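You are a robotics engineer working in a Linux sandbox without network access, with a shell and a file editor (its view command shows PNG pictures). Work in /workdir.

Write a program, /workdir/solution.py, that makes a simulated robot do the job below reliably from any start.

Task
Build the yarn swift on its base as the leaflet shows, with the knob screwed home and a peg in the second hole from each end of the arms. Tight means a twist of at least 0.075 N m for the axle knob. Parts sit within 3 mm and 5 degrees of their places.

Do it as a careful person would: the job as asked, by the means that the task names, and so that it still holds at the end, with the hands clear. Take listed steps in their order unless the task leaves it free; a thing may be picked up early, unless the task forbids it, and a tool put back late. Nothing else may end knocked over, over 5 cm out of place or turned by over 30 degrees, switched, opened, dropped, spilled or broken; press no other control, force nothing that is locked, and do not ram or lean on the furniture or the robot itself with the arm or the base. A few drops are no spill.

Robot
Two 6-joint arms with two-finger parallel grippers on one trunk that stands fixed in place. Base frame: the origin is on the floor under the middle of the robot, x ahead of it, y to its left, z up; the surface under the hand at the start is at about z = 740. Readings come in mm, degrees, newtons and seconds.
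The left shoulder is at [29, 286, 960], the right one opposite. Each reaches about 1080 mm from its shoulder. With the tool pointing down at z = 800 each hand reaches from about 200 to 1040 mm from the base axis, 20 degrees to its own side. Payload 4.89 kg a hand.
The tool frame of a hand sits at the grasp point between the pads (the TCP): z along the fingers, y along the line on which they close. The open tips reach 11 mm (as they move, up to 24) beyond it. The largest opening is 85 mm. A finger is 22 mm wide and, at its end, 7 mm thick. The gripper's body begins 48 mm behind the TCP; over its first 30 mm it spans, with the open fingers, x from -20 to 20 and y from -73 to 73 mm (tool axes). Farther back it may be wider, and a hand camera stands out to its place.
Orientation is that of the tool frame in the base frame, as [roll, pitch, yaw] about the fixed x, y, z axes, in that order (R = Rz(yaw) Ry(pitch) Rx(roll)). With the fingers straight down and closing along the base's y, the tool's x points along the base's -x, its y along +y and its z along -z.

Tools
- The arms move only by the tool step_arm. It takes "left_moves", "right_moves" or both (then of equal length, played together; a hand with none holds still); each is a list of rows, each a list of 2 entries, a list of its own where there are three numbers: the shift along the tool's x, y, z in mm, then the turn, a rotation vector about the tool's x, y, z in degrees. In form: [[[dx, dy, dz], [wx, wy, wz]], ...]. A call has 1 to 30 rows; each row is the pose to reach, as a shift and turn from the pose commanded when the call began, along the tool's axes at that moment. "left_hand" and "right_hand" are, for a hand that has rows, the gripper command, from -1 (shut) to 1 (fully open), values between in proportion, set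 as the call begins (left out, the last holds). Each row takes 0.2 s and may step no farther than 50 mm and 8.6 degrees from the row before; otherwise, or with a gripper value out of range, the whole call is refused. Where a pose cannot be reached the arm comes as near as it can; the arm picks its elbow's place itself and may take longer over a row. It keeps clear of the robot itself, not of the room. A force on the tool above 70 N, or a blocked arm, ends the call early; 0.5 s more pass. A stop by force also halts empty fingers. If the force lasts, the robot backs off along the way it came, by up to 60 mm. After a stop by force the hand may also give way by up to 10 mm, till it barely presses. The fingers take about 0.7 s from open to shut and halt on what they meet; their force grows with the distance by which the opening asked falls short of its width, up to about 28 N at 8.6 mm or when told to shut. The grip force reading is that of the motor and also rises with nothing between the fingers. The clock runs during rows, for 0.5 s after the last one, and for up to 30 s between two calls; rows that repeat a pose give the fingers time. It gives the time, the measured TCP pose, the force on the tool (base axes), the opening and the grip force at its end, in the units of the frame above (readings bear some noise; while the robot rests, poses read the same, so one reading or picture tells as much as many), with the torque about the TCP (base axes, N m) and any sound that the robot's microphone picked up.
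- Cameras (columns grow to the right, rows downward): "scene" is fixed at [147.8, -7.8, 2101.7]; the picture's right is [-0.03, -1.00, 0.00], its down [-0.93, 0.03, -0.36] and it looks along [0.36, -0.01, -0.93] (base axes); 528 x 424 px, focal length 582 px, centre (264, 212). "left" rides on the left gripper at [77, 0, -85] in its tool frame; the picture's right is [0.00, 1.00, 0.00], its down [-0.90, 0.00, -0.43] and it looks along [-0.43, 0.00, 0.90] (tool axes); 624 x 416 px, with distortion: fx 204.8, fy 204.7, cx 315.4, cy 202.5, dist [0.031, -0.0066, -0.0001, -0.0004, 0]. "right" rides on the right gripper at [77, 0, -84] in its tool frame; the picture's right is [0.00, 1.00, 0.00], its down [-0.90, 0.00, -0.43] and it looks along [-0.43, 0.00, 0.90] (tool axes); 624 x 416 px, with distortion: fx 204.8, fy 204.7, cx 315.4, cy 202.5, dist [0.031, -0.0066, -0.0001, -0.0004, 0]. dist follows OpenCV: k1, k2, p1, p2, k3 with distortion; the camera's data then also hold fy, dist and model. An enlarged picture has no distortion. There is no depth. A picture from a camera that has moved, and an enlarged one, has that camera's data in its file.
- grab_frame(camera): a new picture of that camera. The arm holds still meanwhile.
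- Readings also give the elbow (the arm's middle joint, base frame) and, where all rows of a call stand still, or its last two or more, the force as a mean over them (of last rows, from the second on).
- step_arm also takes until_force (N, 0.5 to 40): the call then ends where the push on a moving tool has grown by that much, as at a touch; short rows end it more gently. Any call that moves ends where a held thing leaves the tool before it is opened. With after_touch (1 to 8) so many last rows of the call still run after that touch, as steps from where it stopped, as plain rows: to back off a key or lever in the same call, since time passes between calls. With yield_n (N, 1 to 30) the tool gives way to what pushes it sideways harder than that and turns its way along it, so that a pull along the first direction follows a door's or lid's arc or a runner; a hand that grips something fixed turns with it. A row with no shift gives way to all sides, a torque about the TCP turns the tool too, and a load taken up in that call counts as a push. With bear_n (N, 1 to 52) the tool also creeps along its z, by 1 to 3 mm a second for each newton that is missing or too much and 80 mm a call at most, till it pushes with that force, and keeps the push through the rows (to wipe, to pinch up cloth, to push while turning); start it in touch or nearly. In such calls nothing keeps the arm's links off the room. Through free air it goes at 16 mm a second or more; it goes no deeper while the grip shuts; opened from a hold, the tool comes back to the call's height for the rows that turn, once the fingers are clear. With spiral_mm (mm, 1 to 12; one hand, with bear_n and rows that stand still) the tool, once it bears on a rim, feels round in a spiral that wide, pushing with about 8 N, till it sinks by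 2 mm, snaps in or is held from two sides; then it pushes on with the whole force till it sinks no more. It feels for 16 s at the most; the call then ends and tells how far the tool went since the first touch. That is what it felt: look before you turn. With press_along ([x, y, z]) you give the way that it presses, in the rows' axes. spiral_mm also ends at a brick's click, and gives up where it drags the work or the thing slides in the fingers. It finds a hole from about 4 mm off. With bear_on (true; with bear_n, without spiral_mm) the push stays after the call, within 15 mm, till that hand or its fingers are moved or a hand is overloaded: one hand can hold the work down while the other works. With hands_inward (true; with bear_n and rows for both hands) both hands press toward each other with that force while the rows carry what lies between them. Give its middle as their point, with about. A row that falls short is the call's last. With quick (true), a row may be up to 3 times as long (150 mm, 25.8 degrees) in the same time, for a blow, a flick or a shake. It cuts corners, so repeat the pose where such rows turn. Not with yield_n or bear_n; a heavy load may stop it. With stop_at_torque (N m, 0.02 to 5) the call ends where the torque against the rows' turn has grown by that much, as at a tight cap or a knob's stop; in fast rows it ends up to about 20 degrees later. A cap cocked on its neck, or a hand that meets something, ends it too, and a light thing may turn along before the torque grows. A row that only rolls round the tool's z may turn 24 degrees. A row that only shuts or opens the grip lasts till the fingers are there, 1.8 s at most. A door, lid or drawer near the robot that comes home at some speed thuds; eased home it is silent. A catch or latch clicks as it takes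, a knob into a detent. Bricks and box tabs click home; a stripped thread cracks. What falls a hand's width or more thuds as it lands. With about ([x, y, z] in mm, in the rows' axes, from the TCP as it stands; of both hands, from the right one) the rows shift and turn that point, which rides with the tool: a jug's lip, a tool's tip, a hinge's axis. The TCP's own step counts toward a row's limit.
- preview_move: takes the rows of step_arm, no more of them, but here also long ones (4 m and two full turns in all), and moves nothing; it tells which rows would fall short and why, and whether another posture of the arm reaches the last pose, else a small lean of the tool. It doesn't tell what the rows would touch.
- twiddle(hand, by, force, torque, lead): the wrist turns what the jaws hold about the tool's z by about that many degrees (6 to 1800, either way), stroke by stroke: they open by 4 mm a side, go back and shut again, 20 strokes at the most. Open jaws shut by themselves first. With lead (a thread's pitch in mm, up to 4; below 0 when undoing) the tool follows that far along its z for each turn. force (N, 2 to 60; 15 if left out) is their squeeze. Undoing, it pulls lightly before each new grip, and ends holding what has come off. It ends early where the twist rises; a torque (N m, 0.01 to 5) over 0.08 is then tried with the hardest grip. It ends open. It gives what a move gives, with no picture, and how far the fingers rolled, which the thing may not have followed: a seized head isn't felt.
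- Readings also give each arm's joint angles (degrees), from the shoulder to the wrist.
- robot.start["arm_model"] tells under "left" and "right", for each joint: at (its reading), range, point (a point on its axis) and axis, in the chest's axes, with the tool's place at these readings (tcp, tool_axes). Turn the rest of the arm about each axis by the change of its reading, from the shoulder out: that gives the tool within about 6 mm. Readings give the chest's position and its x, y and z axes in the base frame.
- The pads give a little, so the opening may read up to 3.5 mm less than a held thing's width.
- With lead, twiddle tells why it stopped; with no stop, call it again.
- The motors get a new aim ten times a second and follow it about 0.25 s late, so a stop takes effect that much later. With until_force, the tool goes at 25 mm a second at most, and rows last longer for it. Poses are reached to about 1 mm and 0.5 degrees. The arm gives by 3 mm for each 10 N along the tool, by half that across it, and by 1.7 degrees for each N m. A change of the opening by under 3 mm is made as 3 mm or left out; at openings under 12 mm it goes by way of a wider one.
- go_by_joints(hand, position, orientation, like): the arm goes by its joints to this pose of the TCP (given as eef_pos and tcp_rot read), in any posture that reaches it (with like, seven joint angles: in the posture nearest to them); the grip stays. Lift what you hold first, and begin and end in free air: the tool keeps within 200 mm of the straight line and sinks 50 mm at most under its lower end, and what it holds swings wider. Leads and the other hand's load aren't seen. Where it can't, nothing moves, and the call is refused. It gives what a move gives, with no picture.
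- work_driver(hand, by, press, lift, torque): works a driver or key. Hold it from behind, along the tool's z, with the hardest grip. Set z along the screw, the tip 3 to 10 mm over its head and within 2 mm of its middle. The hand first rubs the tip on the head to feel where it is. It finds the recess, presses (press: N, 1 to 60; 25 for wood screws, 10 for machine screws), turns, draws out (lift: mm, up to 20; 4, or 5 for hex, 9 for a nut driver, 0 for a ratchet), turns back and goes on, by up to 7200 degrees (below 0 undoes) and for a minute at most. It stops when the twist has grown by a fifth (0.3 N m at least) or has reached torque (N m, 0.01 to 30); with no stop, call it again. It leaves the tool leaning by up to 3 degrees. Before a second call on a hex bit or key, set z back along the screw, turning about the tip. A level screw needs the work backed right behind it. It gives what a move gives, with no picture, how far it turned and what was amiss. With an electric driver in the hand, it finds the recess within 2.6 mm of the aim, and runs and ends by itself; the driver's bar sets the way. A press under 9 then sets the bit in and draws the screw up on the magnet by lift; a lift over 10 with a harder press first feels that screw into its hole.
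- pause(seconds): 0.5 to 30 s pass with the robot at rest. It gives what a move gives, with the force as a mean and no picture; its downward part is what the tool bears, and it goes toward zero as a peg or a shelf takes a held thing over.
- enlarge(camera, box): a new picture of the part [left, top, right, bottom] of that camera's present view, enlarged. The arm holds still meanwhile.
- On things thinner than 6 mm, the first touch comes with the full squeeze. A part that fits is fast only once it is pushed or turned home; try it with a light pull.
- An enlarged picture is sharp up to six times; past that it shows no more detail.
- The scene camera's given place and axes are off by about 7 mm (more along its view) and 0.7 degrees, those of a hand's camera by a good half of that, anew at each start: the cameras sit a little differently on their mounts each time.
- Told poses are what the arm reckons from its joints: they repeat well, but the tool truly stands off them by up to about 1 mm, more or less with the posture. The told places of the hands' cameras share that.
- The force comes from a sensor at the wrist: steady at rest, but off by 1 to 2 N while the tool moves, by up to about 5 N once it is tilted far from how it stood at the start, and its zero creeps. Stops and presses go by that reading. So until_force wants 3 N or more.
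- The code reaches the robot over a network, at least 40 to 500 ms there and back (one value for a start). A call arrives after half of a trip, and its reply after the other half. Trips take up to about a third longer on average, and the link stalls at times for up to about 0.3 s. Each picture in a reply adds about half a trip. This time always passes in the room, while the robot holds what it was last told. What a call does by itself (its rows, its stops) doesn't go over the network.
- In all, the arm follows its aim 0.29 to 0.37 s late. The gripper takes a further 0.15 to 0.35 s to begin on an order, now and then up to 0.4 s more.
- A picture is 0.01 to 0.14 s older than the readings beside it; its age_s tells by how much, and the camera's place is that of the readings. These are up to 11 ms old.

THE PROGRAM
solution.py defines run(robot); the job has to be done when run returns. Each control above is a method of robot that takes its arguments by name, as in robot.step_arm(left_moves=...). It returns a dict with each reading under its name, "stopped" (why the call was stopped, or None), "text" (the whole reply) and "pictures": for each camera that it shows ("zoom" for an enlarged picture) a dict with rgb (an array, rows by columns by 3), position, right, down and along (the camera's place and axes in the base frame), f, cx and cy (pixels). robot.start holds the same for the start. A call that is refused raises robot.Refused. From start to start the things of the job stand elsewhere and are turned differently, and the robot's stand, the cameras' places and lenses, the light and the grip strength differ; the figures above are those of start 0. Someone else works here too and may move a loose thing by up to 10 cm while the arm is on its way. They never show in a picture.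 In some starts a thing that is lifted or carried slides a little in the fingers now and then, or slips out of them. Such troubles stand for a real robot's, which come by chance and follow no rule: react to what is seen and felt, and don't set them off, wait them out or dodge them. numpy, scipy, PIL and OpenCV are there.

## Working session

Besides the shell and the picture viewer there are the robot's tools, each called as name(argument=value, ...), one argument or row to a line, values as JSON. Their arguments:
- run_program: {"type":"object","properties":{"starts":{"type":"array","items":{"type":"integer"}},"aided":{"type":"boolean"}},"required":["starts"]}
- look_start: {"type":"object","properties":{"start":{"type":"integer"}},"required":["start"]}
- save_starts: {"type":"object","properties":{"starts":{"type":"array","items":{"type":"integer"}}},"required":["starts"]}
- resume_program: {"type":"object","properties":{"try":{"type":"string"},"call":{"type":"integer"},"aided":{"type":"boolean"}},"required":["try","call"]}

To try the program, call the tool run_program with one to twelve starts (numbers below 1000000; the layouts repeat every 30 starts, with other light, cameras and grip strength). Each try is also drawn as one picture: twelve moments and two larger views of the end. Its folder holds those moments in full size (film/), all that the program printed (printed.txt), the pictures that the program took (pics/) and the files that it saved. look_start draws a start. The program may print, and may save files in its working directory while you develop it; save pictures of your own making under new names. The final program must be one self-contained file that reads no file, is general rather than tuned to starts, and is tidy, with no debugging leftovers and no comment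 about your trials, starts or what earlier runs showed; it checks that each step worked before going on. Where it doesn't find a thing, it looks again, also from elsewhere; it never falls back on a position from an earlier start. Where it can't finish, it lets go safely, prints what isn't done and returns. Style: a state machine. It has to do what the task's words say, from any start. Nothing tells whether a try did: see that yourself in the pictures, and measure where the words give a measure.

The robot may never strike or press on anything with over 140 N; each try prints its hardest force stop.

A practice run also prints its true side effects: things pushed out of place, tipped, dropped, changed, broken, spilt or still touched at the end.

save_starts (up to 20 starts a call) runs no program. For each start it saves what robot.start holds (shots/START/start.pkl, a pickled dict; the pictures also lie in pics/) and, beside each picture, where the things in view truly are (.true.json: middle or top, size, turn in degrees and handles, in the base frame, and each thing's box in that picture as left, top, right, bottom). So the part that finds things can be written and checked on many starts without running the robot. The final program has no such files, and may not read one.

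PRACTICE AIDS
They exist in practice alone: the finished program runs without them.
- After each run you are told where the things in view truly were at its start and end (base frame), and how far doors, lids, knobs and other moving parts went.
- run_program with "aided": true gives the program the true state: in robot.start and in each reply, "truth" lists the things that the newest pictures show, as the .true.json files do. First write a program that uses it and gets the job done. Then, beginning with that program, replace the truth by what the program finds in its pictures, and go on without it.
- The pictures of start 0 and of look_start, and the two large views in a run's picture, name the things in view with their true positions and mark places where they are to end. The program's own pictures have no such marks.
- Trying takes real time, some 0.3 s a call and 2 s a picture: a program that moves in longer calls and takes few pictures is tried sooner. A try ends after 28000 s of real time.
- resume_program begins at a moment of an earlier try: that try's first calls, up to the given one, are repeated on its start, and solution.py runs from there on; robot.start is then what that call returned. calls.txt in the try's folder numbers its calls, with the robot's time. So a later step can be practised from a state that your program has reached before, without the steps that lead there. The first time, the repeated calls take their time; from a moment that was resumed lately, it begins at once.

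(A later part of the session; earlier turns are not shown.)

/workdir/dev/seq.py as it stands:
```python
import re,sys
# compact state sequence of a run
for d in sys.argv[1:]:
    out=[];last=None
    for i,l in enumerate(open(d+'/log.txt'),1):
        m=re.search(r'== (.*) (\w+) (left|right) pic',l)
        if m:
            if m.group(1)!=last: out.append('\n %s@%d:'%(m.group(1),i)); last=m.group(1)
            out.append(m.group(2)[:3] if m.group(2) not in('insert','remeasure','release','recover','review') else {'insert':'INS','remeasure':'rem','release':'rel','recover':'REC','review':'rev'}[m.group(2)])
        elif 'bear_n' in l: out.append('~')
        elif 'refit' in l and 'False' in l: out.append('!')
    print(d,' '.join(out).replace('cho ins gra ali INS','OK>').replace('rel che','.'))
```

run_program(
  starts=[121,122,123,124,125,127,128,129,130,131,133,137],
  aided=true,
)

```text
start 121: the program ran to its end; ended at 1043 s after 450 calls; force stops 0; side effects: none; picture: runs/027_start121/film.png
truly, at the start (base frame, mm): cross foot middle [676.0, 167.0, 760.0], turned -171.0 degrees; swift hub middle [535.0, -372.0, 765.0], turned -154.0 degrees; swift arm middle [652.0, 225.0, 758.0], turned 5.0 degrees; swift arm middle [646.0, 288.0, 758.0], turned 5.0 degrees; skein peg middle [723.0, -273.0, 807.0], turned -75.0 degrees; yarn rest middle [593.0, -339.0, 755.0], turned -75.0 degrees; skein peg middle [735.0, -317.0, 807.0], turned -75.0 degrees; yarn rest middle [606.0, -445.0, 755.0], turned -89.0 degrees; skein peg middle [748.0, -362.0, 807.0], turned -75.0 degrees; yarn rest middle [641.0, -303.0, 755.0], turned -153.0 degrees; skein peg middle [760.0, -406.0, 807.0], turned -75.0 degrees; yarn rest middle [684.0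, -378.0, 755.0], turned 21.0 degrees; axle knob middle [546.0, -440.0, 758.0], turned -75.0 degrees; fittings board middle [631.0, -370.0, 754.0], turned -75.0 degrees; arm board middle [652.0, 220.0, 746.0], turned -85.0 degrees; swift base middle [652.0, -50.0, 786.0], turned -90.0 degrees
truly, at the end (base frame, mm): cross foot middle [652.0, -50.0, 752.0], turned -180.0 degrees; swift hub middle [652.0, -50.0, 781.0], turned -112.0 degrees; swift arm middle [652.0, -50.0, 809.0], turned -45.0 degrees; swift arm middle [652.0, -50.0, 809.0], turned 46.0 degrees; skein peg middle [743.0, 43.0, 858.0], turned -55.0 degrees; yarn rest middle [743.0, 43.0, 826.0], turned -141.0 degrees; skein peg middle [744.0, -141.0, 858.0], turned -56.0 degrees; yarn rest middle [744.0, -141.0, 826.0], turned -96.0 degrees; skein peg middle [560.0, 42.0, 858.0], turned -11.0 degrees; yarn rest middle [561.0, 42.0, 826.0], turned 140.0 degrees; skein peg middle [561.0, -143.0, 858.0], turned -33.0 degrees; yarn rest middle [562.0, -143.0, 826.0], turned 73.0 degrees; axle knob middle [652.0, -50.0, 830.0], turned -31.0 degrees; fittings board middle [631.0, -370.0, 754.0], turned -75.0 degrees
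cross foot: the left hand was stopped: stopped in row 6 (left hand): the held thing left the tool; the commanded pose is now the measured one
The yarn swift is built.

start 122: the program ran to its end; ended at 980 s after 426 calls; force stops 0; side effects: none; picture: runs/027_start122/film.png
truly, at the start (base frame, mm): cross foot middle [714.0, 171.0, 761.0], turned 177.0 degrees; swift hub middle [627.0, -399.0, 765.0], turned -82.0 degrees; swift arm middle [768.0, 256.0, 758.0], turned -5.0 degrees; swift arm middle [773.0, 319.0, 758.0], turned -5.0 degrees; skein peg middle [837.0, -350.0, 807.0], turned -82.0 degrees; yarn rest middle [700.0, -399.0, 755.0], turned -82.0 degrees; skein peg middle [844.0, -396.0, 807.0], turned -82.0 degrees; yarn rest middle [708.0, -510.0, 755.0], turned -99.0 degrees; skein peg middle [850.0, -441.0, 807.0], turned -82.0 degrees; yarn rest middle [767.0, -389.0, 755.0], turned -82.0 degrees; skein peg middle [857.0, -487.0, 807.0], turned -82.0 degrees; yarn rest middle [778.0, -469.0, 755.0], turned -82.0 degrees; axle knob middle [654.0, -511.0, 758.0], turned 102.0 degrees; swift base middle [752.0, -100.0, 786.0], turned -90.0 degrees; arm board middle [768.0, 251.0, 746.0], turned -95.0 degrees; fittings board middle [733.0, -435.0, 754.0], turned -82.0 degrees
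truly, at the end (base frame, mm): cross foot middle [752.0, -98.0, 752.0], turned -180.0 degrees; swift hub middle [752.0, -98.0, 781.0], turned -53.0 degrees; swift arm middle [752.0, -98.0, 809.0], turned -44.0 degrees; swift arm middle [752.0, -98.0, 809.0], turned -134.0 degrees; skein peg middle [841.0, -4.0, 858.0], turned -78.0 degrees; yarn rest middle [842.0, -4.0, 826.0], turned -155.0 degrees; skein peg middle [845.0, -188.0, 858.0], turned -78.0 degrees; yarn rest middle [845.0, -187.0, 826.0], turned -131.0 degrees; skein peg middle [659.0, -7.0, 858.0], turned -55.0 degrees; yarn rest middle [659.0, -7.0, 826.0], turned -68.0 degrees; skein peg middle [662.0, -192.0, 858.0], turned -76.0 degrees; yarn rest middle [662.0, -191.0, 826.0], turned 27.0 degrees; axle knob middle [752.0, -98.0, 830.0], turned 144.0 degrees
The yarn swift is built.

start 123: the program ran to its end; ended at 3407 s after 792 calls; force stops 0; side effects: none; picture: runs/027_start123/film.png
truly, at the start (base frame, mm): cross foot middle [643.0, 202.0, 761.0], turned -18.0 degrees; swift hub middle [481.0, -328.0, 765.0], turned -83.0 degrees; swift arm middle [659.0, 319.0, 758.0], turned 1.0 degrees; swift arm middle [658.0, 382.0, 758.0], turned 1.0 degrees; skein peg middle [723.0, -292.0, 807.0], turned -93.0 degrees; yarn rest middle [567.0, -340.0, 755.0], turned -108.0 degrees; skein peg middle [720.0, -338.0, 807.0], turned -93.0 degrees; yarn rest middle [576.0, -417.0, 755.0], turned 85.0 degrees; skein peg middle [718.0, -384.0, 807.0], turned -93.0 degrees; yarn rest middle [659.0, -278.0, 755.0], turned 132.0 degrees; skein peg middle [715.0, -430.0, 807.0], turned -93.0 degrees; yarn rest middle [645.0, -357.0, 755.0], turned -99.0 degrees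; axle knob middle [475.0, -465.0, 752.0], turned -19.0 degrees; fittings board middle [604.0, -355.0, 754.0], turned -93.0 degrees; arm board middle [659.0, 314.0, 746.0], turned -89.0 degrees; swift base middle [652.0, -50.0, 786.0], turned -90.0 degrees
truly, at the end (base frame, mm): cross foot middle [652.0, -49.0, 752.0], turned 0.0 degrees; swift hub middle [652.0, -49.0, 781.0], turned -42.0 degrees; swift arm middle [652.0, -49.0, 809.0], turned -47.0 degrees; swift arm middle [652.0, -49.0, 809.0], turned 44.0 degrees; skein peg middle [558.0, -138.0, 858.0], turned -80.0 degrees; yarn rest middle [567.0, -340.0, 755.0], turned -108.0 degrees; skein peg middle [562.0, 45.0, 858.0], turned -57.0 degrees; yarn rest middle [576.0, -417.0, 755.0], turned 85.0 degrees; skein peg middle [741.0, -143.0, 858.0], turned -68.0 degrees; yarn rest middle [659.0, -278.0, 755.0], turned 132.0 degrees; skein peg middle [746.0, 41.0, 858.0], turned -58.0 degrees; yarn rest middle [792.0, -222.0, 758.0], turned 1.0 degrees; axle knob middle [652.0, -49.0, 830.0], turned 25.0 degrees; fittings board middle [604.0, -355.0, 754.0], turned -93.0 degrees; arm board middle [659.0, 314.0, 746.0], turned -89.0 degrees
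Not done: yarn rest 1, yarn rest 2, yarn rest 3, yarn rest 4

start 124: the program ran to its end; ended at 996 s after 445 calls; force stops 0; side effects: none; picture: runs/027_start124/film.png
truly, at the start (base frame, mm): cross foot middle [677.0, 375.0, 760.0], turned 1.0 degrees; swift hub middle [596.0, -133.0, 765.0], turned -94.0 degrees; swift arm middle [716.0, 443.0, 758.0], turned 1.0 degrees; swift arm middle [715.0, 506.0, 758.0], turned 1.0 degrees; skein peg middle [812.0, -131.0, 807.0], turned -94.0 degrees; yarn rest middle [669.0, -121.0, 755.0], turned 84.0 degrees; skein peg middle [809.0, -177.0, 807.0], turned -94.0 degrees; yarn rest middle [649.0, -210.0, 755.0], turned 10.0 degrees; skein peg middle [805.0, -222.0, 807.0], turned -94.0 degrees; yarn rest middle [735.0, -154.0, 755.0], turned -94.0 degrees; skein peg middle [802.0, -268.0, 807.0], turned -94.0 degrees; yarn rest middle [728.0, -273.0, 755.0], turned -153.0 degrees; axle knob middle [576.0, -271.0, 758.0], turned -64.0 degrees; fittings board middle [692.0, -191.0, 754.0], turned -94.0 degrees; swift base middle [702.0, 100.0, 786.0], turned -90.0 degrees; arm board middle [716.0, 438.0, 746.0], turned -89.0 degrees
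truly, at the end (base frame, mm): cross foot middle [703.0, 100.0, 752.0], turned 0.0 degrees; swift hub middle [703.0, 100.0, 781.0], turned -78.0 degrees; swift arm middle [703.0, 100.0, 809.0], turned -44.0 degrees; swift arm middle [703.0, 100.0, 809.0], turned 45.0 degrees; skein peg middle [795.0, 192.0, 858.0], turned -36.0 degrees; yarn rest middle [795.0, 10.0, 826.0], turned -116.0 degrees; skein peg middle [611.0, 9.0, 858.0], turned -80.0 degrees; yarn rest middle [796.0, 192.0, 826.0], turned 85.0 degrees; skein peg middle [610.0, 191.0, 858.0], turned -55.0 degrees; yarn rest middle [611.0, 9.0, 826.0], turned -71.0 degrees; skein peg middle [796.0, 9.0, 858.0], turned -78.0 degrees; yarn rest middle [609.0, 191.0, 826.0], turned 102.0 degrees; axle knob middle [703.0, 100.0, 830.0], turned -20.0 degrees; arm board middle [716.0, 438.0, 746.0], turned -89.0 degrees
The yarn swift is built.

start 125: the program ran to its end; ended at 1004 s after 428 calls; force stops 0; side effects: none; picture: runs/027_start125/film.png
truly, at the start (base frame, mm): cross foot middle [661.0, 308.0, 760.0], turned -4.0 degrees; swift hub middle [556.0, -326.0, 765.0], turned -15.0 degrees; swift arm middle [706.0, 372.0, 758.0], turned -4.0 degrees; swift arm middle [710.0, 434.0, 758.0], turned -4.0 degrees; skein peg middle [773.0, -237.0, 807.0], turned -81.0 degrees; yarn rest middle [637.0, -289.0, 755.0], turned -81.0 degrees; skein peg middle [781.0, -283.0, 807.0], turned -81.0 degrees; yarn rest middle [661.0, -403.0, 755.0], turned 160.0 degrees; skein peg middle [788.0, -328.0, 807.0], turned -81.0 degrees; yarn rest middle [704.0, -278.0, 755.0], turned -81.0 degrees; skein peg middle [795.0, -374.0, 807.0], turned -81.0 degrees; yarn rest middle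 [732.0, -374.0, 755.0], turned -131.0 degrees; axle knob middle [579.0, -384.0, 758.0], turned -81.0 degrees; swift base middle [702.0, 0.0, 786.0], turned -90.0 degrees; arm board middle [705.0, 367.0, 746.0], turned -94.0 degrees
truly, at the end (base frame, mm): cross foot middle [702.0, -1.0, 752.0], turned 0.0 degrees; swift hub middle [702.0, -1.0, 781.0], turned 30.0 degrees; swift arm middle [702.0, -1.0, 809.0], turned -45.0 degrees; swift arm middle [702.0, 0.0, 809.0], turned 45.0 degrees; skein peg middle [611.0, 92.0, 858.0], turned -57.0 degrees; yarn rest middle [794.0, 92.0, 826.0], turned -148.0 degrees; skein peg middle [794.0, -93.0, 858.0], turned -78.0 degrees; yarn rest middle [794.0, -92.0, 826.0], turned -19.0 degrees; skein peg middle [794.0, 91.0, 858.0], turned -56.0 degrees; yarn rest middle [611.0, 91.0, 826.0], turned -131.0 degrees; skein peg middle [610.0, -92.0, 858.0], turned -54.0 degrees; yarn rest middle [610.0, -91.0, 826.0], turned -71.0 degrees; axle knob middle [702.0, 0.0, 830.0], turned -48.0 degrees
The yarn swift is built.

start 127: the program ran to its end; ended at 1111 s after 523 calls; force stops 0; side effects: none; picture: runs/027_start127/film.png
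truly, at the start (base frame, mm): cross foot middle [590.0, 182.0, 762.0], turned 168.0 degrees; swift hub middle [506.0, -360.0, 765.0], turned 97.0 degrees; swift arm middle [655.0, 295.0, 758.0], turned 0.0 degrees; swift arm middle [654.0, 358.0, 758.0], turned 0.0 degrees; skein peg middle [720.0, -289.0, 807.0], turned -85.0 degrees; yarn rest middle [580.0, -329.0, 755.0], turned -85.0 degrees; skein peg middle [724.0, -335.0, 807.0], turned -85.0 degrees; yarn rest middle [586.0, -409.0, 755.0], turned -85.0 degrees; skein peg middle [728.0, -381.0, 807.0], turned -85.0 degrees; yarn rest middle [648.0, -324.0, 755.0], turned -85.0 degrees; skein peg middle [731.0, -426.0, 807.0], turned -85.0 degrees; yarn rest middle [654.0, -403.0, 755.0], turned -85.0 degrees; axle knob middle [485.0, -440.0, 758.0], turned 34.0 degrees; fittings board middle [611.0, -367.0, 754.0], turned -85.0 degrees; swift base middle [652.0, -50.0, 786.0], turned -90.0 degrees; arm board middle [655.0, 290.0, 746.0], turned -90.0 degrees
truly, at the end (base frame, mm): cross foot middle [652.0, -50.0, 752.0], turned -180.0 degrees; swift hub middle [652.0, -50.0, 781.0], turned -142.0 degrees; swift arm middle [652.0, -50.0, 809.0], turned -46.0 degrees; swift arm middle [652.0, -50.0, 809.0], turned 45.0 degrees; skein peg middle [560.0, -142.0, 858.0], turned -78.0 degrees; yarn rest middle [744.0, -142.0, 826.0], turned -124.0 degrees; skein peg middle [745.0, 42.0, 858.0], turned -78.0 degrees; yarn rest middle [744.0, 42.0, 826.0], turned -124.0 degrees; skein peg middle [561.0, 43.0, 858.0], turned -57.0 degrees; yarn rest middle [560.0, -142.0, 826.0], turned -28.0 degrees; skein peg middle [743.0, -142.0, 858.0], turned -79.0 degrees; yarn rest middle [561.0, 44.0, 826.0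], turned -125.0 degrees; axle knob middle [652.0, -50.0, 830.0], turned 79.0 degrees; fittings board middle [611.0, -367.0, 754.0], turned -85.0 degrees
hub: the right hand was stopped: stopped in row 7 (right hand): the held thing left the tool; the commanded pose is now the measured one
hub: the right hand was stopped: stopped in row 6 (right hand): the held thing left the tool; the commanded pose is now the measured one
knob: the right hand was stopped: stopped in row 6 (right hand): the held thing left the tool; the commanded pose is now the measured one
The yarn swift is built.

start 128: the program ran to its end; ended at 1119 s after 512 calls; force stops 0; side effects: none; picture: runs/027_start128/film.png
truly, at the start (base frame, mm): cross foot middle [613.0, 277.0, 760.0], turned 6.0 degrees; swift hub middle [532.0, -220.0, 765.0], turned -90.0 degrees; swift arm middle [645.0, 348.0, 758.0], turned 6.0 degrees; swift arm middle [639.0, 410.0, 758.0], turned 6.0 degrees; skein peg middle [747.0, -201.0, 807.0], turned -90.0 degrees; yarn rest middle [604.0, -230.0, 755.0], turned -90.0 degrees; skein peg middle [747.0, -247.0, 807.0], turned -90.0 degrees; yarn rest middle [587.0, -306.0, 755.0], turned -90.0 degrees; skein peg middle [747.0, -293.0, 807.0], turned -90.0 degrees; yarn rest middle [672.0, -230.0, 755.0], turned -90.0 degrees; skein peg middle [747.0, -339.0, 807.0], turned -90.0 degrees; yarn rest middle [526.0, -297.0, 755.0], turned 9.0 degrees; axle knob middle [564.0, -360.0, 758.0], turned -103.0 degrees; arm board middle [646.0, 343.0, 746.0], turned -84.0 degrees; swift base middle [652.0, 50.0, 786.0], turned -90.0 degrees; swift leaflet middle [983.0, 116.0, 873.0], turned -94.0 degrees
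truly, at the end (base frame, mm): cross foot middle [653.0, 50.0, 752.0], turned 0.0 degrees; swift hub middle [653.0, 50.0, 781.0], turned -72.0 degrees; swift arm middle [652.0, 50.0, 809.0], turned -46.0 degrees; swift arm middle [653.0, 50.0, 809.0], turned 44.0 degrees; skein peg middle [559.0, -40.0, 858.0], turned -12.0 degrees; yarn rest middle [562.0, 144.0, 826.0], turned -156.0 degrees; skein peg middle [562.0, 144.0, 858.0], turned -58.0 degrees; yarn rest middle [742.0, -43.0, 826.0], turned -136.0 degrees; skein peg middle [742.0, -44.0, 858.0], turned -56.0 degrees; yarn rest middle [559.0, -40.0, 826.0], turned -47.0 degrees; skein peg middle [747.0, 140.0, 858.0], turned -57.0 degrees; yarn rest middle [747.0, 140.0, 826.0], turned -66.0 degrees; axle knob middle [653.0, 50.0, 830.0], turned -101.0 degrees; arm board middle [646.0, 343.0, 746.0], turned -84.0 degrees
peg 4: the right hand was stopped: stopped in row 7 (right hand): the held thing left the tool; the commanded pose is now the measured one
peg 4: the right hand was stopped: stopped in row 6 (right hand): the held thing left the tool; the commanded pose is now the measured one
The yarn swift is built.

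start 129: the program ran to its end; ended at 1006 s after 419 calls; force stops 0; side effects: none; picture: runs/027_start129/film.png
truly, at the start (base frame, mm): cross foot middle [628.0, 333.0, 760.0], turned 2.0 degrees; swift hub middle [508.0, -262.0, 765.0], turned 76.0 degrees; swift arm middle [666.0, 402.0, 758.0], turned 2.0 degrees; swift arm middle [664.0, 465.0, 758.0], turned 2.0 degrees; skein peg middle [720.0, -202.0, 807.0], turned -88.0 degrees; yarn rest middle [578.0, -237.0, 755.0], turned -88.0 degrees; skein peg middle [722.0, -247.0, 807.0], turned -88.0 degrees; yarn rest middle [562.0, -347.0, 755.0], turned -96.0 degrees; skein peg middle [724.0, -293.0, 807.0], turned -88.0 degrees; yarn rest middle [648.0, -210.0, 755.0], turned -8.0 degrees; skein peg middle [726.0, -339.0, 807.0], turned -88.0 degrees; yarn rest middle [642.0, -337.0, 755.0], turned 31.0 degrees; axle knob middle [486.0, -333.0, 758.0], turned 132.0 degrees; fittings board middle [608.0, -275.0, 754.0], turned -88.0 degrees; arm board middle [666.0, 397.0, 746.0], turned -88.0 degrees; swift base middle [652.0, 50.0, 786.0], turned -90.0 degrees
truly, at the end (base frame, mm): cross foot middle [651.0, 50.0, 752.0], turned 0.0 degrees; swift hub middle [651.0, 50.0, 781.0], turned 106.0 degrees; swift arm middle [651.0, 50.0, 809.0], turned -45.0 degrees; swift arm middle [651.0, 50.0, 809.0], turned 45.0 degrees; skein peg middle [558.0, -41.0, 858.0], turned -32.0 degrees; yarn rest middle [743.0, -42.0, 826.0], turned -170.0 degrees; skein peg middle [560.0, 143.0, 858.0], turned -60.0 degrees; yarn rest middle [743.0, 141.0, 826.0], turned -119.0 degrees; skein peg middle [743.0, -42.0, 858.0], turned -56.0 degrees; yarn rest middle [558.0, -41.0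, 826.0], turned -20.0 degrees; skein peg middle [743.0, 142.0, 858.0], turned -60.0 degrees; yarn rest middle [560.0, 142.0, 826.0], turned 174.0 degrees; axle knob middle [651.0, 50.0, 830.0], turned 174.0 degrees; arm board middle [666.0, 397.0, 746.0], turned -88.0 degrees
The yarn swift is built.

start 130: the program ran to its end; ended at 932 s after 422 calls; force stops 0; side effects: none; picture: runs/027_start130/film.png
truly, at the start (base frame, mm): cross foot middle [743.0, 212.0, 760.0], turned -1.0 degrees; swift hub middle [672.0, -253.0, 765.0], turned -93.0 degrees; swift arm middle [785.0, 279.0, 758.0], turned -1.0 degrees; swift arm middle [786.0, 342.0, 758.0], turned -1.0 degrees; skein peg middle [888.0, -247.0, 807.0], turned -93.0 degrees; yarn rest middle [743.0, -267.0, 755.0], turned -93.0 degrees; skein peg middle [885.0, -293.0, 807.0], turned -93.0 degrees; yarn rest middle [738.0, -347.0, 755.0], turned -93.0 degrees; skein peg middle [882.0, -339.0, 807.0], turned -93.0 degrees; yarn rest middle [824.0, -250.0, 755.0], turned -171.0 degrees; skein peg middle [879.0, -385.0, 807.0], turned -93.0 degrees; yarn rest middle [797.0, -370.0, 755.0], turned -80.0 degrees; axle knob middle [677.0, -381.0, 758.0], turned -82.0 degrees; arm board middle [784.0, 274.0, 746.0], turned -91.0 degrees; swift base middle [802.0, 0.0, 786.0], turned -90.0 degrees; fittings board middle [769.0, -309.0, 754.0], turned -93.0 degrees
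truly, at the end (base frame, mm): cross foot middle [802.0, 0.0, 752.0], turned 0.0 degrees; swift hub middle [802.0, 0.0, 781.0], turned -80.0 degrees; swift arm middle [802.0, 0.0, 809.0], turned -45.0 degrees; swift arm middle [802.0, 0.0, 809.0], turned 45.0 degrees; skein peg middle [710.0, -92.0, 858.0], turned -79.0 degrees; yarn rest middle [895.0, -92.0, 826.0], turned -89.0 degrees; skein peg middle [711.0, 92.0, 858.0], turned -55.0 degrees; yarn rest middle [895.0, 92.0, 826.0], turned -22.0 degrees; skein peg middle [894.0, -92.0, 858.0], turned -56.0 degrees; yarn rest middle [711.0, -92.0, 826.0], turned -125.0 degrees; skein peg middle [895.0, 92.0, 858.0], turned -56.0 degrees; yarn rest middle [711.0, 92.0, 826.0], turned -78.0 degrees; axle knob middle [802.0, 0.0, 830.0], turned 20.0 degrees
The yarn swift is built.

start 131: the program ran to its end; ended at 1034 s after 466 calls; force stops 0; side effects: none; picture: runs/027_start131/film.png
truly, at the start (base frame, mm): cross foot middle [698.0, 323.0, 762.0], turned -155.0 degrees; swift hub middle [632.0, -170.0, 765.0], turned -90.0 degrees; swift arm middle [756.0, 440.0, 758.0], turned 5.0 degrees; swift arm middle [751.0, 502.0, 758.0], turned 5.0 degrees; skein peg middle [847.0, -151.0, 807.0], turned -90.0 degrees; yarn rest middle [704.0, -180.0, 755.0], turned -90.0 degrees; skein peg middle [847.0, -197.0, 807.0], turned -90.0 degrees; yarn rest middle [704.0, -260.0, 755.0], turned -90.0 degrees; skein peg middle [847.0, -243.0, 807.0], turned -90.0 degrees; yarn rest middle [772.0, -180.0, 755.0], turned -90.0 degrees; skein peg middle [847.0, -289.0, 807.0], turned -90.0 degrees; yarn rest middle [772.0, -260.0, 755.0], turned -90.0 degrees; axle knob middle [607.0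, -297.0, 758.0], turned -86.0 degrees; arm board middle [756.0, 435.0, 746.0], turned -85.0 degrees; swift base middle [752.0, 100.0, 786.0], turned -90.0 degrees; fittings board middle [732.0, -220.0, 754.0], turned -90.0 degrees
truly, at the end (base frame, mm): cross foot middle [752.0, 100.0, 752.0], turned 180.0 degrees; swift hub middle [752.0, 100.0, 781.0], turned -63.0 degrees; swift arm middle [752.0, 100.0, 809.0], turned -46.0 degrees; swift arm middle [751.0, 100.0, 809.0], turned 44.0 degrees; skein peg middle [658.0, 10.0, 858.0], turned -80.0 degrees; yarn rest middle [842.0, 7.0, 826.0], turned -83.0 degrees; skein peg middle [661.0, 193.0, 858.0], turned -55.0 degrees; yarn rest middle [845.0, 191.0, 826.0], turned -18.0 degrees; skein peg middle [842.0, 7.0, 858.0], turned -79.0 degrees; yarn rest middle [661.0, 193.0, 826.0], turned -107.0 degrees; skein peg middle [845.0, 191.0, 858.0], turned -57.0 degrees; yarn rest middle [658.0, 10.0, 826.0], turned -25.0 degrees; axle knob middle [752.0, 100.0, 830.0], turned -69.0 degrees
lower arm: the left hand was stopped: stopped in row 7 (left hand): the held thing left the tool; the commanded pose is now the measured one
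The yarn swift is built.

start 133: the program ran to its end; ended at 933 s after 458 calls; force stops 0; side effects: none; picture: runs/027_start133/film.png
truly, at the start (base frame, mm): cross foot middle [780.0, 333.0, 762.0], turned -6.0 degrees; swift hub middle [664.0, -234.0, 765.0], turned 79.0 degrees; swift arm middle [805.0, 438.0, 758.0], turned 5.0 degrees; swift arm middle [799.0, 500.0, 758.0], turned 5.0 degrees; skein peg middle [878.0, -144.0, 807.0], turned -86.0 degrees; yarn rest middle [707.0, -160.0, 755.0], turned -172.0 degrees; skein peg middle [881.0, -190.0, 807.0], turned -86.0 degrees; yarn rest middle [742.0, -262.0, 755.0], turned -86.0 degrees; skein peg middle [884.0, -236.0, 807.0], turned -86.0 degrees; yarn rest middle [805.0, -178.0, 755.0], turned -86.0 degrees; skein peg middle [887.0, -282.0, 807.0], turned -86.0 degrees; yarn rest middle [807.0, -246.0, 755.0], turned 85.0 degrees; axle knob middle [658.0, -309.0, 758.0], turned -176.0 degrees; fittings board middle [768.0, -221.0, 754.0], turned -86.0 degrees; arm board middle [805.0, 433.0, 746.0], turned -85.0 degrees
truly, at the end (base frame, mm): cross foot middle [802.0, 100.0, 752.0], turned 0.0 degrees; swift hub middle [710.0, 12.0, 757.0], turned 121.0 degrees; swift arm middle [805.0, 438.0, 758.0], turned 5.0 degrees; swift arm middle [799.0, 500.0, 758.0], turned 5.0 degrees; skein peg middle [878.0, -144.0, 807.0], turned -86.0 degrees; yarn rest middle [707.0, -160.0, 755.0], turned -172.0 degrees; skein peg middle [881.0, -190.0, 807.0], turned -86.0 degrees; yarn rest middle [742.0, -262.0, 755.0], turned -86.0 degrees; skein peg middle [884.0, -236.0, 807.0], turned -86.0 degrees; yarn rest middle [805.0, -178.0, 755.0], turned -86.0 degrees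; skein peg middle [887.0, -282.0, 807.0], turned -86.0 degrees; yarn rest middle [807.0, -246.0, 755.0], turned 85.0 degrees; axle knob middle [658.0, -309.0, 758.0], turned -176.0 degrees
Not done: hub, lower arm, upper arm, knob, peg 1, peg 2, peg 3, peg 4, yarn rest 1, yarn rest 2, yarn rest 3, yarn rest 4

start 137: the program ran to its end; ended at 1061 s after 465 calls; force stops 0; side effects: none; picture: runs/027_start137/film.png
truly, at the start (base frame, mm): cross foot middle [722.0, 135.0, 760.0], turned 2.0 degrees; swift hub middle [616.0, -370.0, 765.0], turned -104.0 degrees; swift arm middle [760.0, 203.0, 758.0], turned 2.0 degrees; swift arm middle [758.0, 266.0, 758.0], turned 2.0 degrees; skein peg middle [846.0, -337.0, 807.0], turned -87.0 degrees; yarn rest middle [692.0, -427.0, 755.0], turned 86.0 degrees; skein peg middle [849.0, -383.0, 807.0], turned -87.0 degrees; yarn rest middle [692.0, -493.0, 755.0], turned 75.0 degrees; skein peg middle [851.0, -429.0, 807.0], turned -87.0 degrees; yarn rest middle [774.0, -347.0, 755.0], turned -70.0 degrees; skein peg middle [854.0, -475.0, 807.0], turned -87.0 degrees; yarn rest middle [683.0, -342.0, 755.0], turned -9.0 degrees; axle knob middle [638.0, -463.0, 758.0], turned -87.0 degrees; arm board middle [760.0, 198.0, 746.0], turned -88.0 degrees; fittings board middle [735.0, -412.0, 754.0], turned -87.0 degrees; swift base middle [752.0, -100.0, 786.0], turned -90.0 degrees
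truly, at the end (base frame, mm): cross foot middle [752.0, -100.0, 752.0], turned 0.0 degrees; swift hub middle [751.0, -100.0, 781.0], turned -74.0 degrees; swift arm middle [752.0, -100.0, 809.0], turned -45.0 degrees; swift arm middle [752.0, -100.0, 809.0], turned -135.0 degrees; skein peg middle [843.0, -192.0, 858.0], turned -53.0 degrees; yarn rest middle [843.0, -192.0, 826.0], turned 33.0 degrees; skein peg middle [844.0, -8.0, 858.0], turned -54.0 degrees; yarn rest middle [660.0, -8.0, 826.0], turned 93.0 degrees; skein peg middle [660.0, -8.0, 858.0], turned -57.0 degrees; yarn rest middle [660.0, -192.0, 826.0], turned 18.0 degrees; skein peg middle [660.0, -192.0, 858.0], turned -66.0 degrees; yarn rest middle [844.0, -9.0, 826.0], turned -110.0 degrees; axle knob middle [752.0, -100.0, 830.0], turned -43.0 degrees
The yarn swift is built.
```

```bash
cd /workdir && python dev/seq.py runs/027_start123 runs/027_start133 runs/027_start128 runs/027_start127 | cut -c1-500; f(){ sed -n $2 runs/027_start$1/log.txt | sed 's/\[0\.[0-9]*, [0-9., ]*\] //' | cut -c1-260; echo; }; f 133 26,75p
```

```text
runs/027_start123 
 cross foot@1: sur tak cho sea OK> . 
 hub@36: cho ins ! sea OK> . 
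 lower arm@60: OK> ~ . 
 upper arm@79: OK> ~ . 
 knob@99: OK> scr ~ . 
 peg 1@122: rem OK> . 
 peg 2@146: OK> . 
 peg 3@163: OK> . 
 peg 4@180: OK> . 
 yarn rest 1@197: cho ins gra set cho ins gra set cho ins gra set cho ins gra set cho ins gra set cho ins gra set cho ins gra set cho ins gra set cho ins gra set cho ins gra set cho ins gra set cho ins gra set cho ins gra set cho ins gra set cho ins gra set cho ins gra set cho ins gra set cho ins gra set cho ins gra set cho ins gra set cho ins gra set cho ins gra set cho ins gra set cho ins gra set giv
runs/027_start133 
 cross foot@1: sur tak OK> . 
 hub@26: cho ins gra ali set cho ins gra ali set cho ins gra ali set cho ins gra ali set cho ins gra ali set cho ins gra ali set cho ins gra ali set cho ins gra ali set cho ins gra ali set cho ins gra ali set cho ins gra ali set cho ins gra ali set cho ins gra ali set cho ins gra ali set cho ins gra ali set cho ins gra ali set cho ins gra ali set cho ins gra ali set cho ins gra ali set cho ins gra ali set cho ins gra ali set cho ins gra ali set cho ins gra ali set cho ins gra ali set giv
runs/027_start128 
 cross foot@1: sur tak OK> . 
 hub@26: OK> . 
 lower arm@43: OK> . 
 upper arm@60: OK> ~ . 
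 knob@80: OK> scr ~ . 
 peg 1@103: rem OK> . 
 peg 2@127: OK> . 
 peg 3@144: OK> . 
 peg 4@161: cho ins gra ali REC sea cho ins gra set cho ins gra REC sea OK> . 
 yarn rest 1@231: OK> . 
 yarn rest 2@248: OK> . 
 yarn rest 3@265: OK> . 
 yarn rest 4@282: OK> . 
 last look@299: cho rem rev
runs/027_start127 
 cross foot@1: sur tak OK> . 
 hub@26: cho ins gra ali REC sea cho ins gra set cho ins gra ali REC sea OK> ~ . 
 lower arm@88: OK> . 
 upper arm@105: OK> . 
 knob@123: cho ins gra REC sea OK> scr ~ . 
 peg 1@166: rem OK> . 
 peg 2@190: OK> . 
 peg 3@207: OK> . 
 peg 4@224: OK> . 
 yarn rest 1@241: OK> . 
 yarn rest 2@258: OK> . 
 yarn rest 3@275: OK> . 
 yarn rest 4@292: OK> . 
 last look@309: cho rem rev
[73 149s] == hub choose left pic 26
[73 149s] == hub inspect left pic 26
[77 158s]   refit hub True s0.74 n428 [ 662.71 -233.03  766.7 ] y-0.7 ax[-0. -0.] d [-1.25  0.73  1.98] T[-1.3  1.   1.7] y79.0 t0
[77 158s]   plan left hub [ 662.71 -233.03  766.7 ] y-0.7 ax[-0. -0.] grip 0
[77 158s] == hub grasp left pic 28
[79 166s]   refit hub True s0.78 n217  [ 663.87 -232.58  766.23] y-0.8 ax[0.1 0. ] d [ 1.17  0.46 -0.47] T[-0.1  1.4  1.2] y79.0 t0
[80 169s]   . step_arm {'until_force': 7} [664.1, -233.2, 783.5] F [-0.2, 0.1, 0.2] T [-0.02, -0.05, -0.01] op 66.4  
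[84 175s]   hold s0.80/0.81 [ 0.17  2.04 17.33] d [-0.43  2.04 -0.04] [ 0.01 -0.07  0.  ] alt [-0.56  2.03  0.15] [ 0.02 -0.1   0.01] T[0.3 0.5 0.8] y79.0 t0
[84 175s] == hub align left pic 30
[84 175s] == hub set_down left pic 30
[86 183s]   . step_arm {'until_force': 4} [710.3, -57.7, 775.7] F [0.2, -0.3, 1.1] T [0.04, -0.01, -0.04] op 47.6 stopped in row 11 (left hand): the force on the tool changed 
[89 188s] == hub choose left pic 30
[89 188s] == hub inspect left pic 30
[93 194s]   refit hub True s0.76 n428 [710.32 -56.71 758.2 ] y0.5 ax[-0.  0.] d [-1.02 -0.73 -0.17] T[0.3 1.3 1.2] y80.0 t0
[93 194s]   plan left hub [710.32 -56.71 758.2 ] y0.5 ax[-0.  0.] grip 0
[93 194s] == hub grasp left pic 32
[95 197s]   refit hub True s0.78 n217  [709.8  -56.93 757.96] y0.5 ax[ 0. -0.] d [-0.53 -0.22 -0.23] T[-0.2  1.1  1. ] y80.0 t0
[96 200s]   . step_arm {'until_force': 7} [709.6, -57.1, 774.7] F [-0.2, -0.3, 0.6] T [0.02, -0.04, 0.0] op 66.4  
[100 206s]   hold s0.81/0.82 [-0.57  2.04 16.55] d [-0.7   2.04 -0.29] [ 0.05 -0.01  0.  ] alt [-0.79  2.03 -0.19] [ 0.08 -0.06  0.  ] T[-0.6  1.7  1. ] y79.0 t0
[100 206s] == hub align left pic 34
[100 206s] == hub set_down left pic 34
[102 214s]   . step_arm {'until_force': 4} [708.9, 11.9, 774.9] F [-0.3, 0.1, 1.2] T [-0.03, -0.03, -0.01] op 46.8 stopped in row 11 (left hand): the force on the tool changed 
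[105 219s] == hub choose left pic 34
[105 219s] == hub inspect left pic 34
[109 224s]   refit hub True s0.75 n430 [709.59  12.67 758.52] y-4.4 ax[0. 0.] d [-0.82 -0.79  0.16] T[-0.4  1.7  1.5] y79.0 t0
[109 224s]   plan left hub [709.59  12.67 758.52] y-4.4 ax[0. 0.] grip 0
[109 224s] == hub grasp left pic 36
[111 228s]   refit hub True s0.77 n218  [709.68  12.58 758.24] y-4.4 ax[ 0. -0.] d [ 0.08 -0.08 -0.28] T[-0.3  1.6  1.2] y79.0 t0
[112 231s]   . step_arm {'until_force': 7} [710.3, 12.5, 775.4] F [-0.1, -0.2, 0.3] T [0.03, -0.01, -0.02] op 66.8  
[116 237s]   hold s0.78/0.78 [ 0.22  2.01 17.24] d [-0.34  2.01 -0.23] [ 0.02 -0.02  0.  ] alt [-0.41  2.02 -0.14] [ 0.03 -0.04  0.01] T[-0.1  1.6  0.5] y80.0 t0
[116 237s] == hub align left pic 38
[116 237s] == hub set_down left pic 38
[118 244s]   . step_arm {'until_force': 4} [710.2, 12.2, 775.4] F [-0.2, 0.3, 1.3] T [-0.04, -0.02, 0.0] op 46.4 stopped in row 11 (left hand): the force on the tool changed 
[121 249s] == hub choose left pic 38
[121 249s] == hub inspect left pic 38
[125 256s]   refit hub True s0.75 n428 [709.4   13.67 758.25] y2.2 ax[-0.1  0. ] d [-1.29 -0.46  0.09] T[-0.6  1.7  1.2] y84.0 t0
[125 256s]   plan left hub [709.4   13.67 758.25] y2.2 ax[-0.1  0. ] grip 0
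[125 256s] == hub grasp left pic 40
[127 261s]   refit hub True s0.77 n218  [710.09  13.21 758.09] y2.2 ax[-0. -0.] d [ 0.7  -0.46 -0.16] T[0.1 1.2 1.1] y84.0 t0
[128 264s]   . step_arm {'until_force': 7} [710.0, 13.0, 775.2] F [-0.1, 0.0, 0.2] T [0.0, -0.03, -0.02] op 66.4  
[132 269s]   hold s0.78/0.79 [-0.2   2.02 17.07] d [-0.17  2.02 -0.24] [0.02 0.04 0.  ] alt [-0.18  2.03 -0.22] [0.04 0.08 0.01] T[0.  1.3 0.1] y83.0 t0
[132 269s] == hub align left pic 42
[132 269s] == hub set_down left pic 42
[134 277s]   . step_arm {'until_force': 4} [710.2, 11.7, 775.3] F T [0.0, 0.04, -0.03] op 47.6 stopped in row 11 (left hand): the force on the tool changed 
[137 282s] == hub choose left pic 42
[137 282s] == hub inspect left pic 42
[141 289s]   refit hub True s0.76 n428 [709.94  12.92 758.22] y17.3 ax[-0.1  0. ] d [-1.04 -0.75 -0.02] T[-1.1  0.9  1.2] y96.0 t0
[141 289s]   plan left hub [709.94  12.92 758.22] y17.3 ax[-0.1  0. ] grip 0
[141 289s] == hub grasp left pic 44
[143 293s]   refit hub True s0.77 n218  [710.63  12.93 758.04] y17.3 ax[-0.  0.] d [ 0.69  0.01 -0.18] T[-0.4  0.9  1. ] y96.0 t0
```

```bash
cd /workdir && f(){ sed -n $2 runs/027_start$1/log.txt | sed 's/\[0\.[0-9]*, [0-9., ]*\] //' | cut -c1-260; echo; }; f 123 1,12p;  f 123 197,245p; f 133 1,10p
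```

```text
[0 0s] == cross foot survey left pic 0
[17 32s]   . step_arm {'until_force': 4} [653.4, 30.5, 787.5] F [-0.1, 0.6, 0.7] T [-0.09, 0.01, 0.01] op 0.0 stopped in row 19 (left hand): the force on the tool changed 
[18 35s]   calibrate True [653.58 -48.97 751.61] y90.2 ax[-0.1  0. ] [ 1.13 -3.71  3.9 ] [ 0.17 -0.17 -0.1 ] cast [-0.06 -0.03]
[22 40s]   leaflet ['[ 854.18 -155.01  739.91] y5.1 ax[-49.4  -4.9]']
[37 75s]   . step_arm {'until_force': 4} [651.4, -128.9, 787.5] F [0.2, -0.3, 0.0] T op 0.0 stopped in row 20 (right hand): the force on the tool change 
[38 77s]   calibrate True [651.19 -49.36 751.61] y90.3 ax[0.1 0.1] [1.25 3.79 2.99] [-0.16  0.11 -0.24] cast [-0.04 -0.  ]
[38 77s] == cross foot take_stock right pic 13
[47 91s]   stock foot [644.21 202.57 761.6 ] y162.0 ax[ 0.6 -9.8]; arm [659.21 382.8  758.2 ] y0.8 ax[ 0. -0.]v; arm [660.08 319.96 757.72] y0.8 ax[-0.1  0. ]; hub [ 479.83 -327.58  765.78] y0.0 ax[-0.  0.]; peg [ 716.76 -383.05  806.74] y7.8 ax[-0.2  0.1]; pe
[47 91s] == cross foot choose left pic 17
[47 91s] == cross foot search left pic 17
[52 130s]   suspects knob  TRUTH [([475.0, -465.0, 752.0], -19.0, 19)]
[56 141s]   suspects knob  TRUTH [([475.0, -465.0, 752.0], -19.0, 19)]

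[361 886s] == yarn rest 1 choose right pic 124
[361 886s] == yarn rest 1 inspect right pic 124
[365 896s]   refit rest True s0.70 n375 [ 644.02 -356.9   755.68] y2.0 ax[-0.  0.] d [-0.68  0.28  0.18] T[-1.   0.1  0.7] y-99.0 t0
[365 896s]   plan right rest [ 644.02 -356.9   755.68] y2.0 ax[-0.  0.] grip 2
[365 896s] == yarn rest 1 grasp right pic 126
[367 929s]   refit rest True s0.67 n171  [ 644.81 -356.75  755.59] y2.0 ax[-0. -0.] d [ 0.79  0.16 -0.09] T[-0.2  0.3  0.6] y-99.0 t0
[368 932s]   . step_arm {'until_force': 7} [655.9, -357.8, 776.4] F [1.0, -0.3, -0.8] T [0.06, 0.18, -0.07] op 55.5  
[372 939s]   hold s0.80/0.80 [-5.79  0.28 22.91] d [-0.21  0.28  0.06] [-0.01 -0.07 -0.  ] alt [-0.29  0.28  0.03] [-0.03 -1.07 -0.02] T[-0.6  0.7 -0.3] y-99.0 t0
[372 939s] == yarn rest 1 set_down right pic 128
[374 978s]   . step_arm {'until_force': 4} [794.4, -243.4, 769.9] F [2.4, 0.3, 1.5] T [-0.06, 0.2, 0.3] op 38.0 stopped in row 11 (right hand): the force on the tool change 
[377 984s] == yarn rest 1 choose right pic 128
[377 984s] == yarn rest 1 inspect right pic 128
[382 999s]   refit rest True s0.69 n185 [ 790.96 -222.17  759.45] y90.2 ax[  0.2 -57.3] d [-1.73  0.39  0.56] T[-1.  -0.2  0.5] y0.0 t90
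[382 999s]   plan right rest [ 790.96 -222.17  759.45] y90.2 ax[  0.2 -57.3] grip 2
[382 999s] == yarn rest 1 grasp right pic 130
[385 1039s]   refit rest True s0.72 n172  [ 791.49 -222.71  759.25] y-89.6 ax[  0.3 -57.3]v d [ 0.53 -0.54 -0.2 ] T[-0.5 -0.7  0.2] y0.0 t90
[386 1042s]   . step_arm {'until_force': 7} [791.8, -242.7, 769.8] F [1.9, 0.6, 0.4] T [-0.11, 0.17, 0.26] op 56.8  
[390 1049s]   hold s0.73/0.73 [-5.56  0.28 22.19] d [0.11 0.28 0.13] [-0.01  0.01 -0.01] alt [ 0.26  0.29 -0.32] [-0.06 -1.66 -0.05] T[-1.4 -0.2 -0.1] y0.0 t90
[390 1049s] == yarn rest 1 set_down right pic 132
[392 1084s]   . step_arm {'until_force': 4} [792.9, -242.8, 768.9] F [2.2, 0.1, 0.1] T [-0.04, 0.21, 0.28] op 36.8 stopped in row 11 (right hand): the force on the tool change 
[395 1089s] == yarn rest 1 choose right pic 132
[395 1089s] == yarn rest 1 inspect right pic 132
[400 1105s]   refit rest True s0.66 n174 [ 794.86 -222.31  759.75] y-91.4 ax[ -0.7 -57.3]v d [2.13 0.28 1.57] T[-1.1  0.7  0.8] y-1.0 t90
[400 1105s]   plan right rest [ 794.86 -222.31  759.75] y-91.4 ax[ -0.7 -57.3]v grip 2
[400 1105s] == yarn rest 1 grasp right pic 134
[403 1144s]   refit rest True s0.71 n172  [ 795.45 -223.04  759.6 ] y-91.3 ax[ -1.  -57.3]v d [ 0.59 -0.73 -0.15] T[-0.5 -0.   0.6] y-1.0 t90
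[404 1148s]   . step_arm {'until_force': 7} [795.4, -243.3, 771.0] F [2.2, 0.6, 0.4] T [-0.12, 0.2, 0.29] op 56.0  
[408 1154s]   hold s0.74/0.75 [-5.09  0.31 23.05] d [0.1  0.31 0.3 ] [-0.01  0.   -0.01] alt [-0.04  0.32  0.51] [-0.06 -0.06 -0.04] T[-0.7 -0.6  0. ] y-1.0 t90
[408 1154s] == yarn rest 1 set_down right pic 136
[410 1190s]   . step_arm {'until_force': 4} [792.7, -242.5, 770.7] F [2.2, 0.7, 1.1] T [-0.16, 0.17, 0.26] op 37.5 stopped in row 11 (right hand): the force on the tool change 
[413 1194s] == yarn rest 1 choose right pic 136
[413 1194s] == yarn rest 1 inspect right pic 136
[418 1210s]   refit rest True s0.69 n175 [ 799.34 -221.29  758.6 ] y90.9 ax[  0.1 -57.3] d [ 7.02  0.69 -0.42] T[-0.7  0.7  0.6] y0.0 t90
[418 1210s]   plan right rest [ 799.34 -221.29  758.6 ] y90.9 ax[  0.1 -57.3] grip 2
[418 1210s] == yarn rest 1 grasp right pic 138
[421 1250s]   refit rest True s0.71 n172  [ 799.57 -221.83  758.62] y-90.0 ax[  0.  -57.3]v d [ 0.23 -0.54  0.02] T[-0.4  0.2  0.6] y0.0 t90
[422 1253s]   . step_arm {'until_force': 7} [799.4, -241.9, 769.7] F [2.0, 0.4, 0.6] T [-0.13, 0.18, 0.27] op 56.5  
[426 1259s]   hold s0.71/0.71 [-5.33  0.25 22.34] d [-0.18  0.25 -0.13] [-0.02 -0.03 -0.02] alt [-0.19  0.26 -0.27] [-0.12 -1.02 -0.1 ] T[-0.3 -0.7  0.3] y1.0 t90
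[426 1259s] == yarn rest 1 set_down right pic 140
[428 1294s]   . step_arm {'until_force': 4} [792.8, -242.9, 769.5] F [1.9, 0.3, 1.4] T [-0.09, 0.14, 0.24] op 36.8 stopped in row 11 (right hand): the force on the tool change 
[431 1299s] == yarn rest 1 choose right pic 140
[431 1299s] == yarn rest 1 inspect right pic 140
[436 1314s]   refit rest True s0.70 n191 [ 791.17 -221.7   758.59] y90.4 ax[  0.6 -57.3] d [-1.39  1.01  0.04] T[-0.8  0.3  0.6] y1.0 t90
[436 1314s]   plan right rest [ 791.17 -221.7   758.59] y90.4 ax[  0.6 -57.3] grip 2
[436 1314s] == yarn rest 1 grasp right pic 142
[439 1354s]   refit rest True s0.72 n172  [ 791.43 -222.29  758.81] y-88.2 ax[  0.6 -57.3]v d [ 0.26 -0.58  0.22] T[-0.6 -0.3  0.8] y1.0 t90
[440 1358s]   . step_arm {'until_force': 7} [791.4, -242.4, 768.9] F [2.2, 1.0, 0.2] T [-0.14, 0.21, 0.29] op 56.0  
[444 1364s]   hold s0.71/0.71 [-5.8   0.27 22.13] d [0.23 0.27 0.31] [-0.02  0.03 -0.02] alt [0.09 0.28 0.74] [-0.11  1.57 -0.09] T[-1.   0.1  0.5] y2.0 t90
[444 1364s] == yarn rest 1 set_down right pic 144

[0 0s] == cross foot survey left pic 0
[17 31s]   . step_arm {'until_force': 4} [801.1, 181.0, 788.3] F [0.1, -0.1, 0.9] T [0.01, 0.02, -0.01] op 0.0 stopped in row 20 (left hand): the force on the tool changed 
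[18 33s]   calibrate True [801.45 101.28 752.41] y89.8 ax[ 0.1 -0. ] [0.75 2.87 0.1 ] [ 0.04 -0.35 -0.26] cast [0.07 0.06]
[22 37s]   leaflet ['[1040.79   92.03  740.51] y-20.3 ax[-46.7  16.9]']
[37 68s]   . step_arm {'until_force': 4} [802.0, 20.2, 787.4] F T [-0.05, 0.0, 0.02] op 0.0 stopped in row 20 (right hand): the force on the tool change 
[38 70s]   calibrate True [802.49  99.47 751.52] y89.9 ax[ 0.  -0.1] [ 3.01 -1.48 -9.14] [0.07 0.1  0.12] cast [0.07 0.12]
[38 70s] == cross foot take_stock right pic 13
[47 83s]   stock foot [779.05 335.05 763.33] y173.4 ax[-0.   3.6]; arm [798.55 502.27 758.65] y5.0 ax[ 0. -0.]v; arm [804.02 439.63 758.44] y5.1 ax[-0.1  0.1]; hub [ 663.96 -233.77  764.72] y-0.0 ax[-0.1  0. ]; knob [ 657.62 -310.03  755.63] y-1.9 ax[-0.  0.];
[47 83s] == cross foot choose left pic 17
[47 83s] == cross foot inspect left pic 17
```

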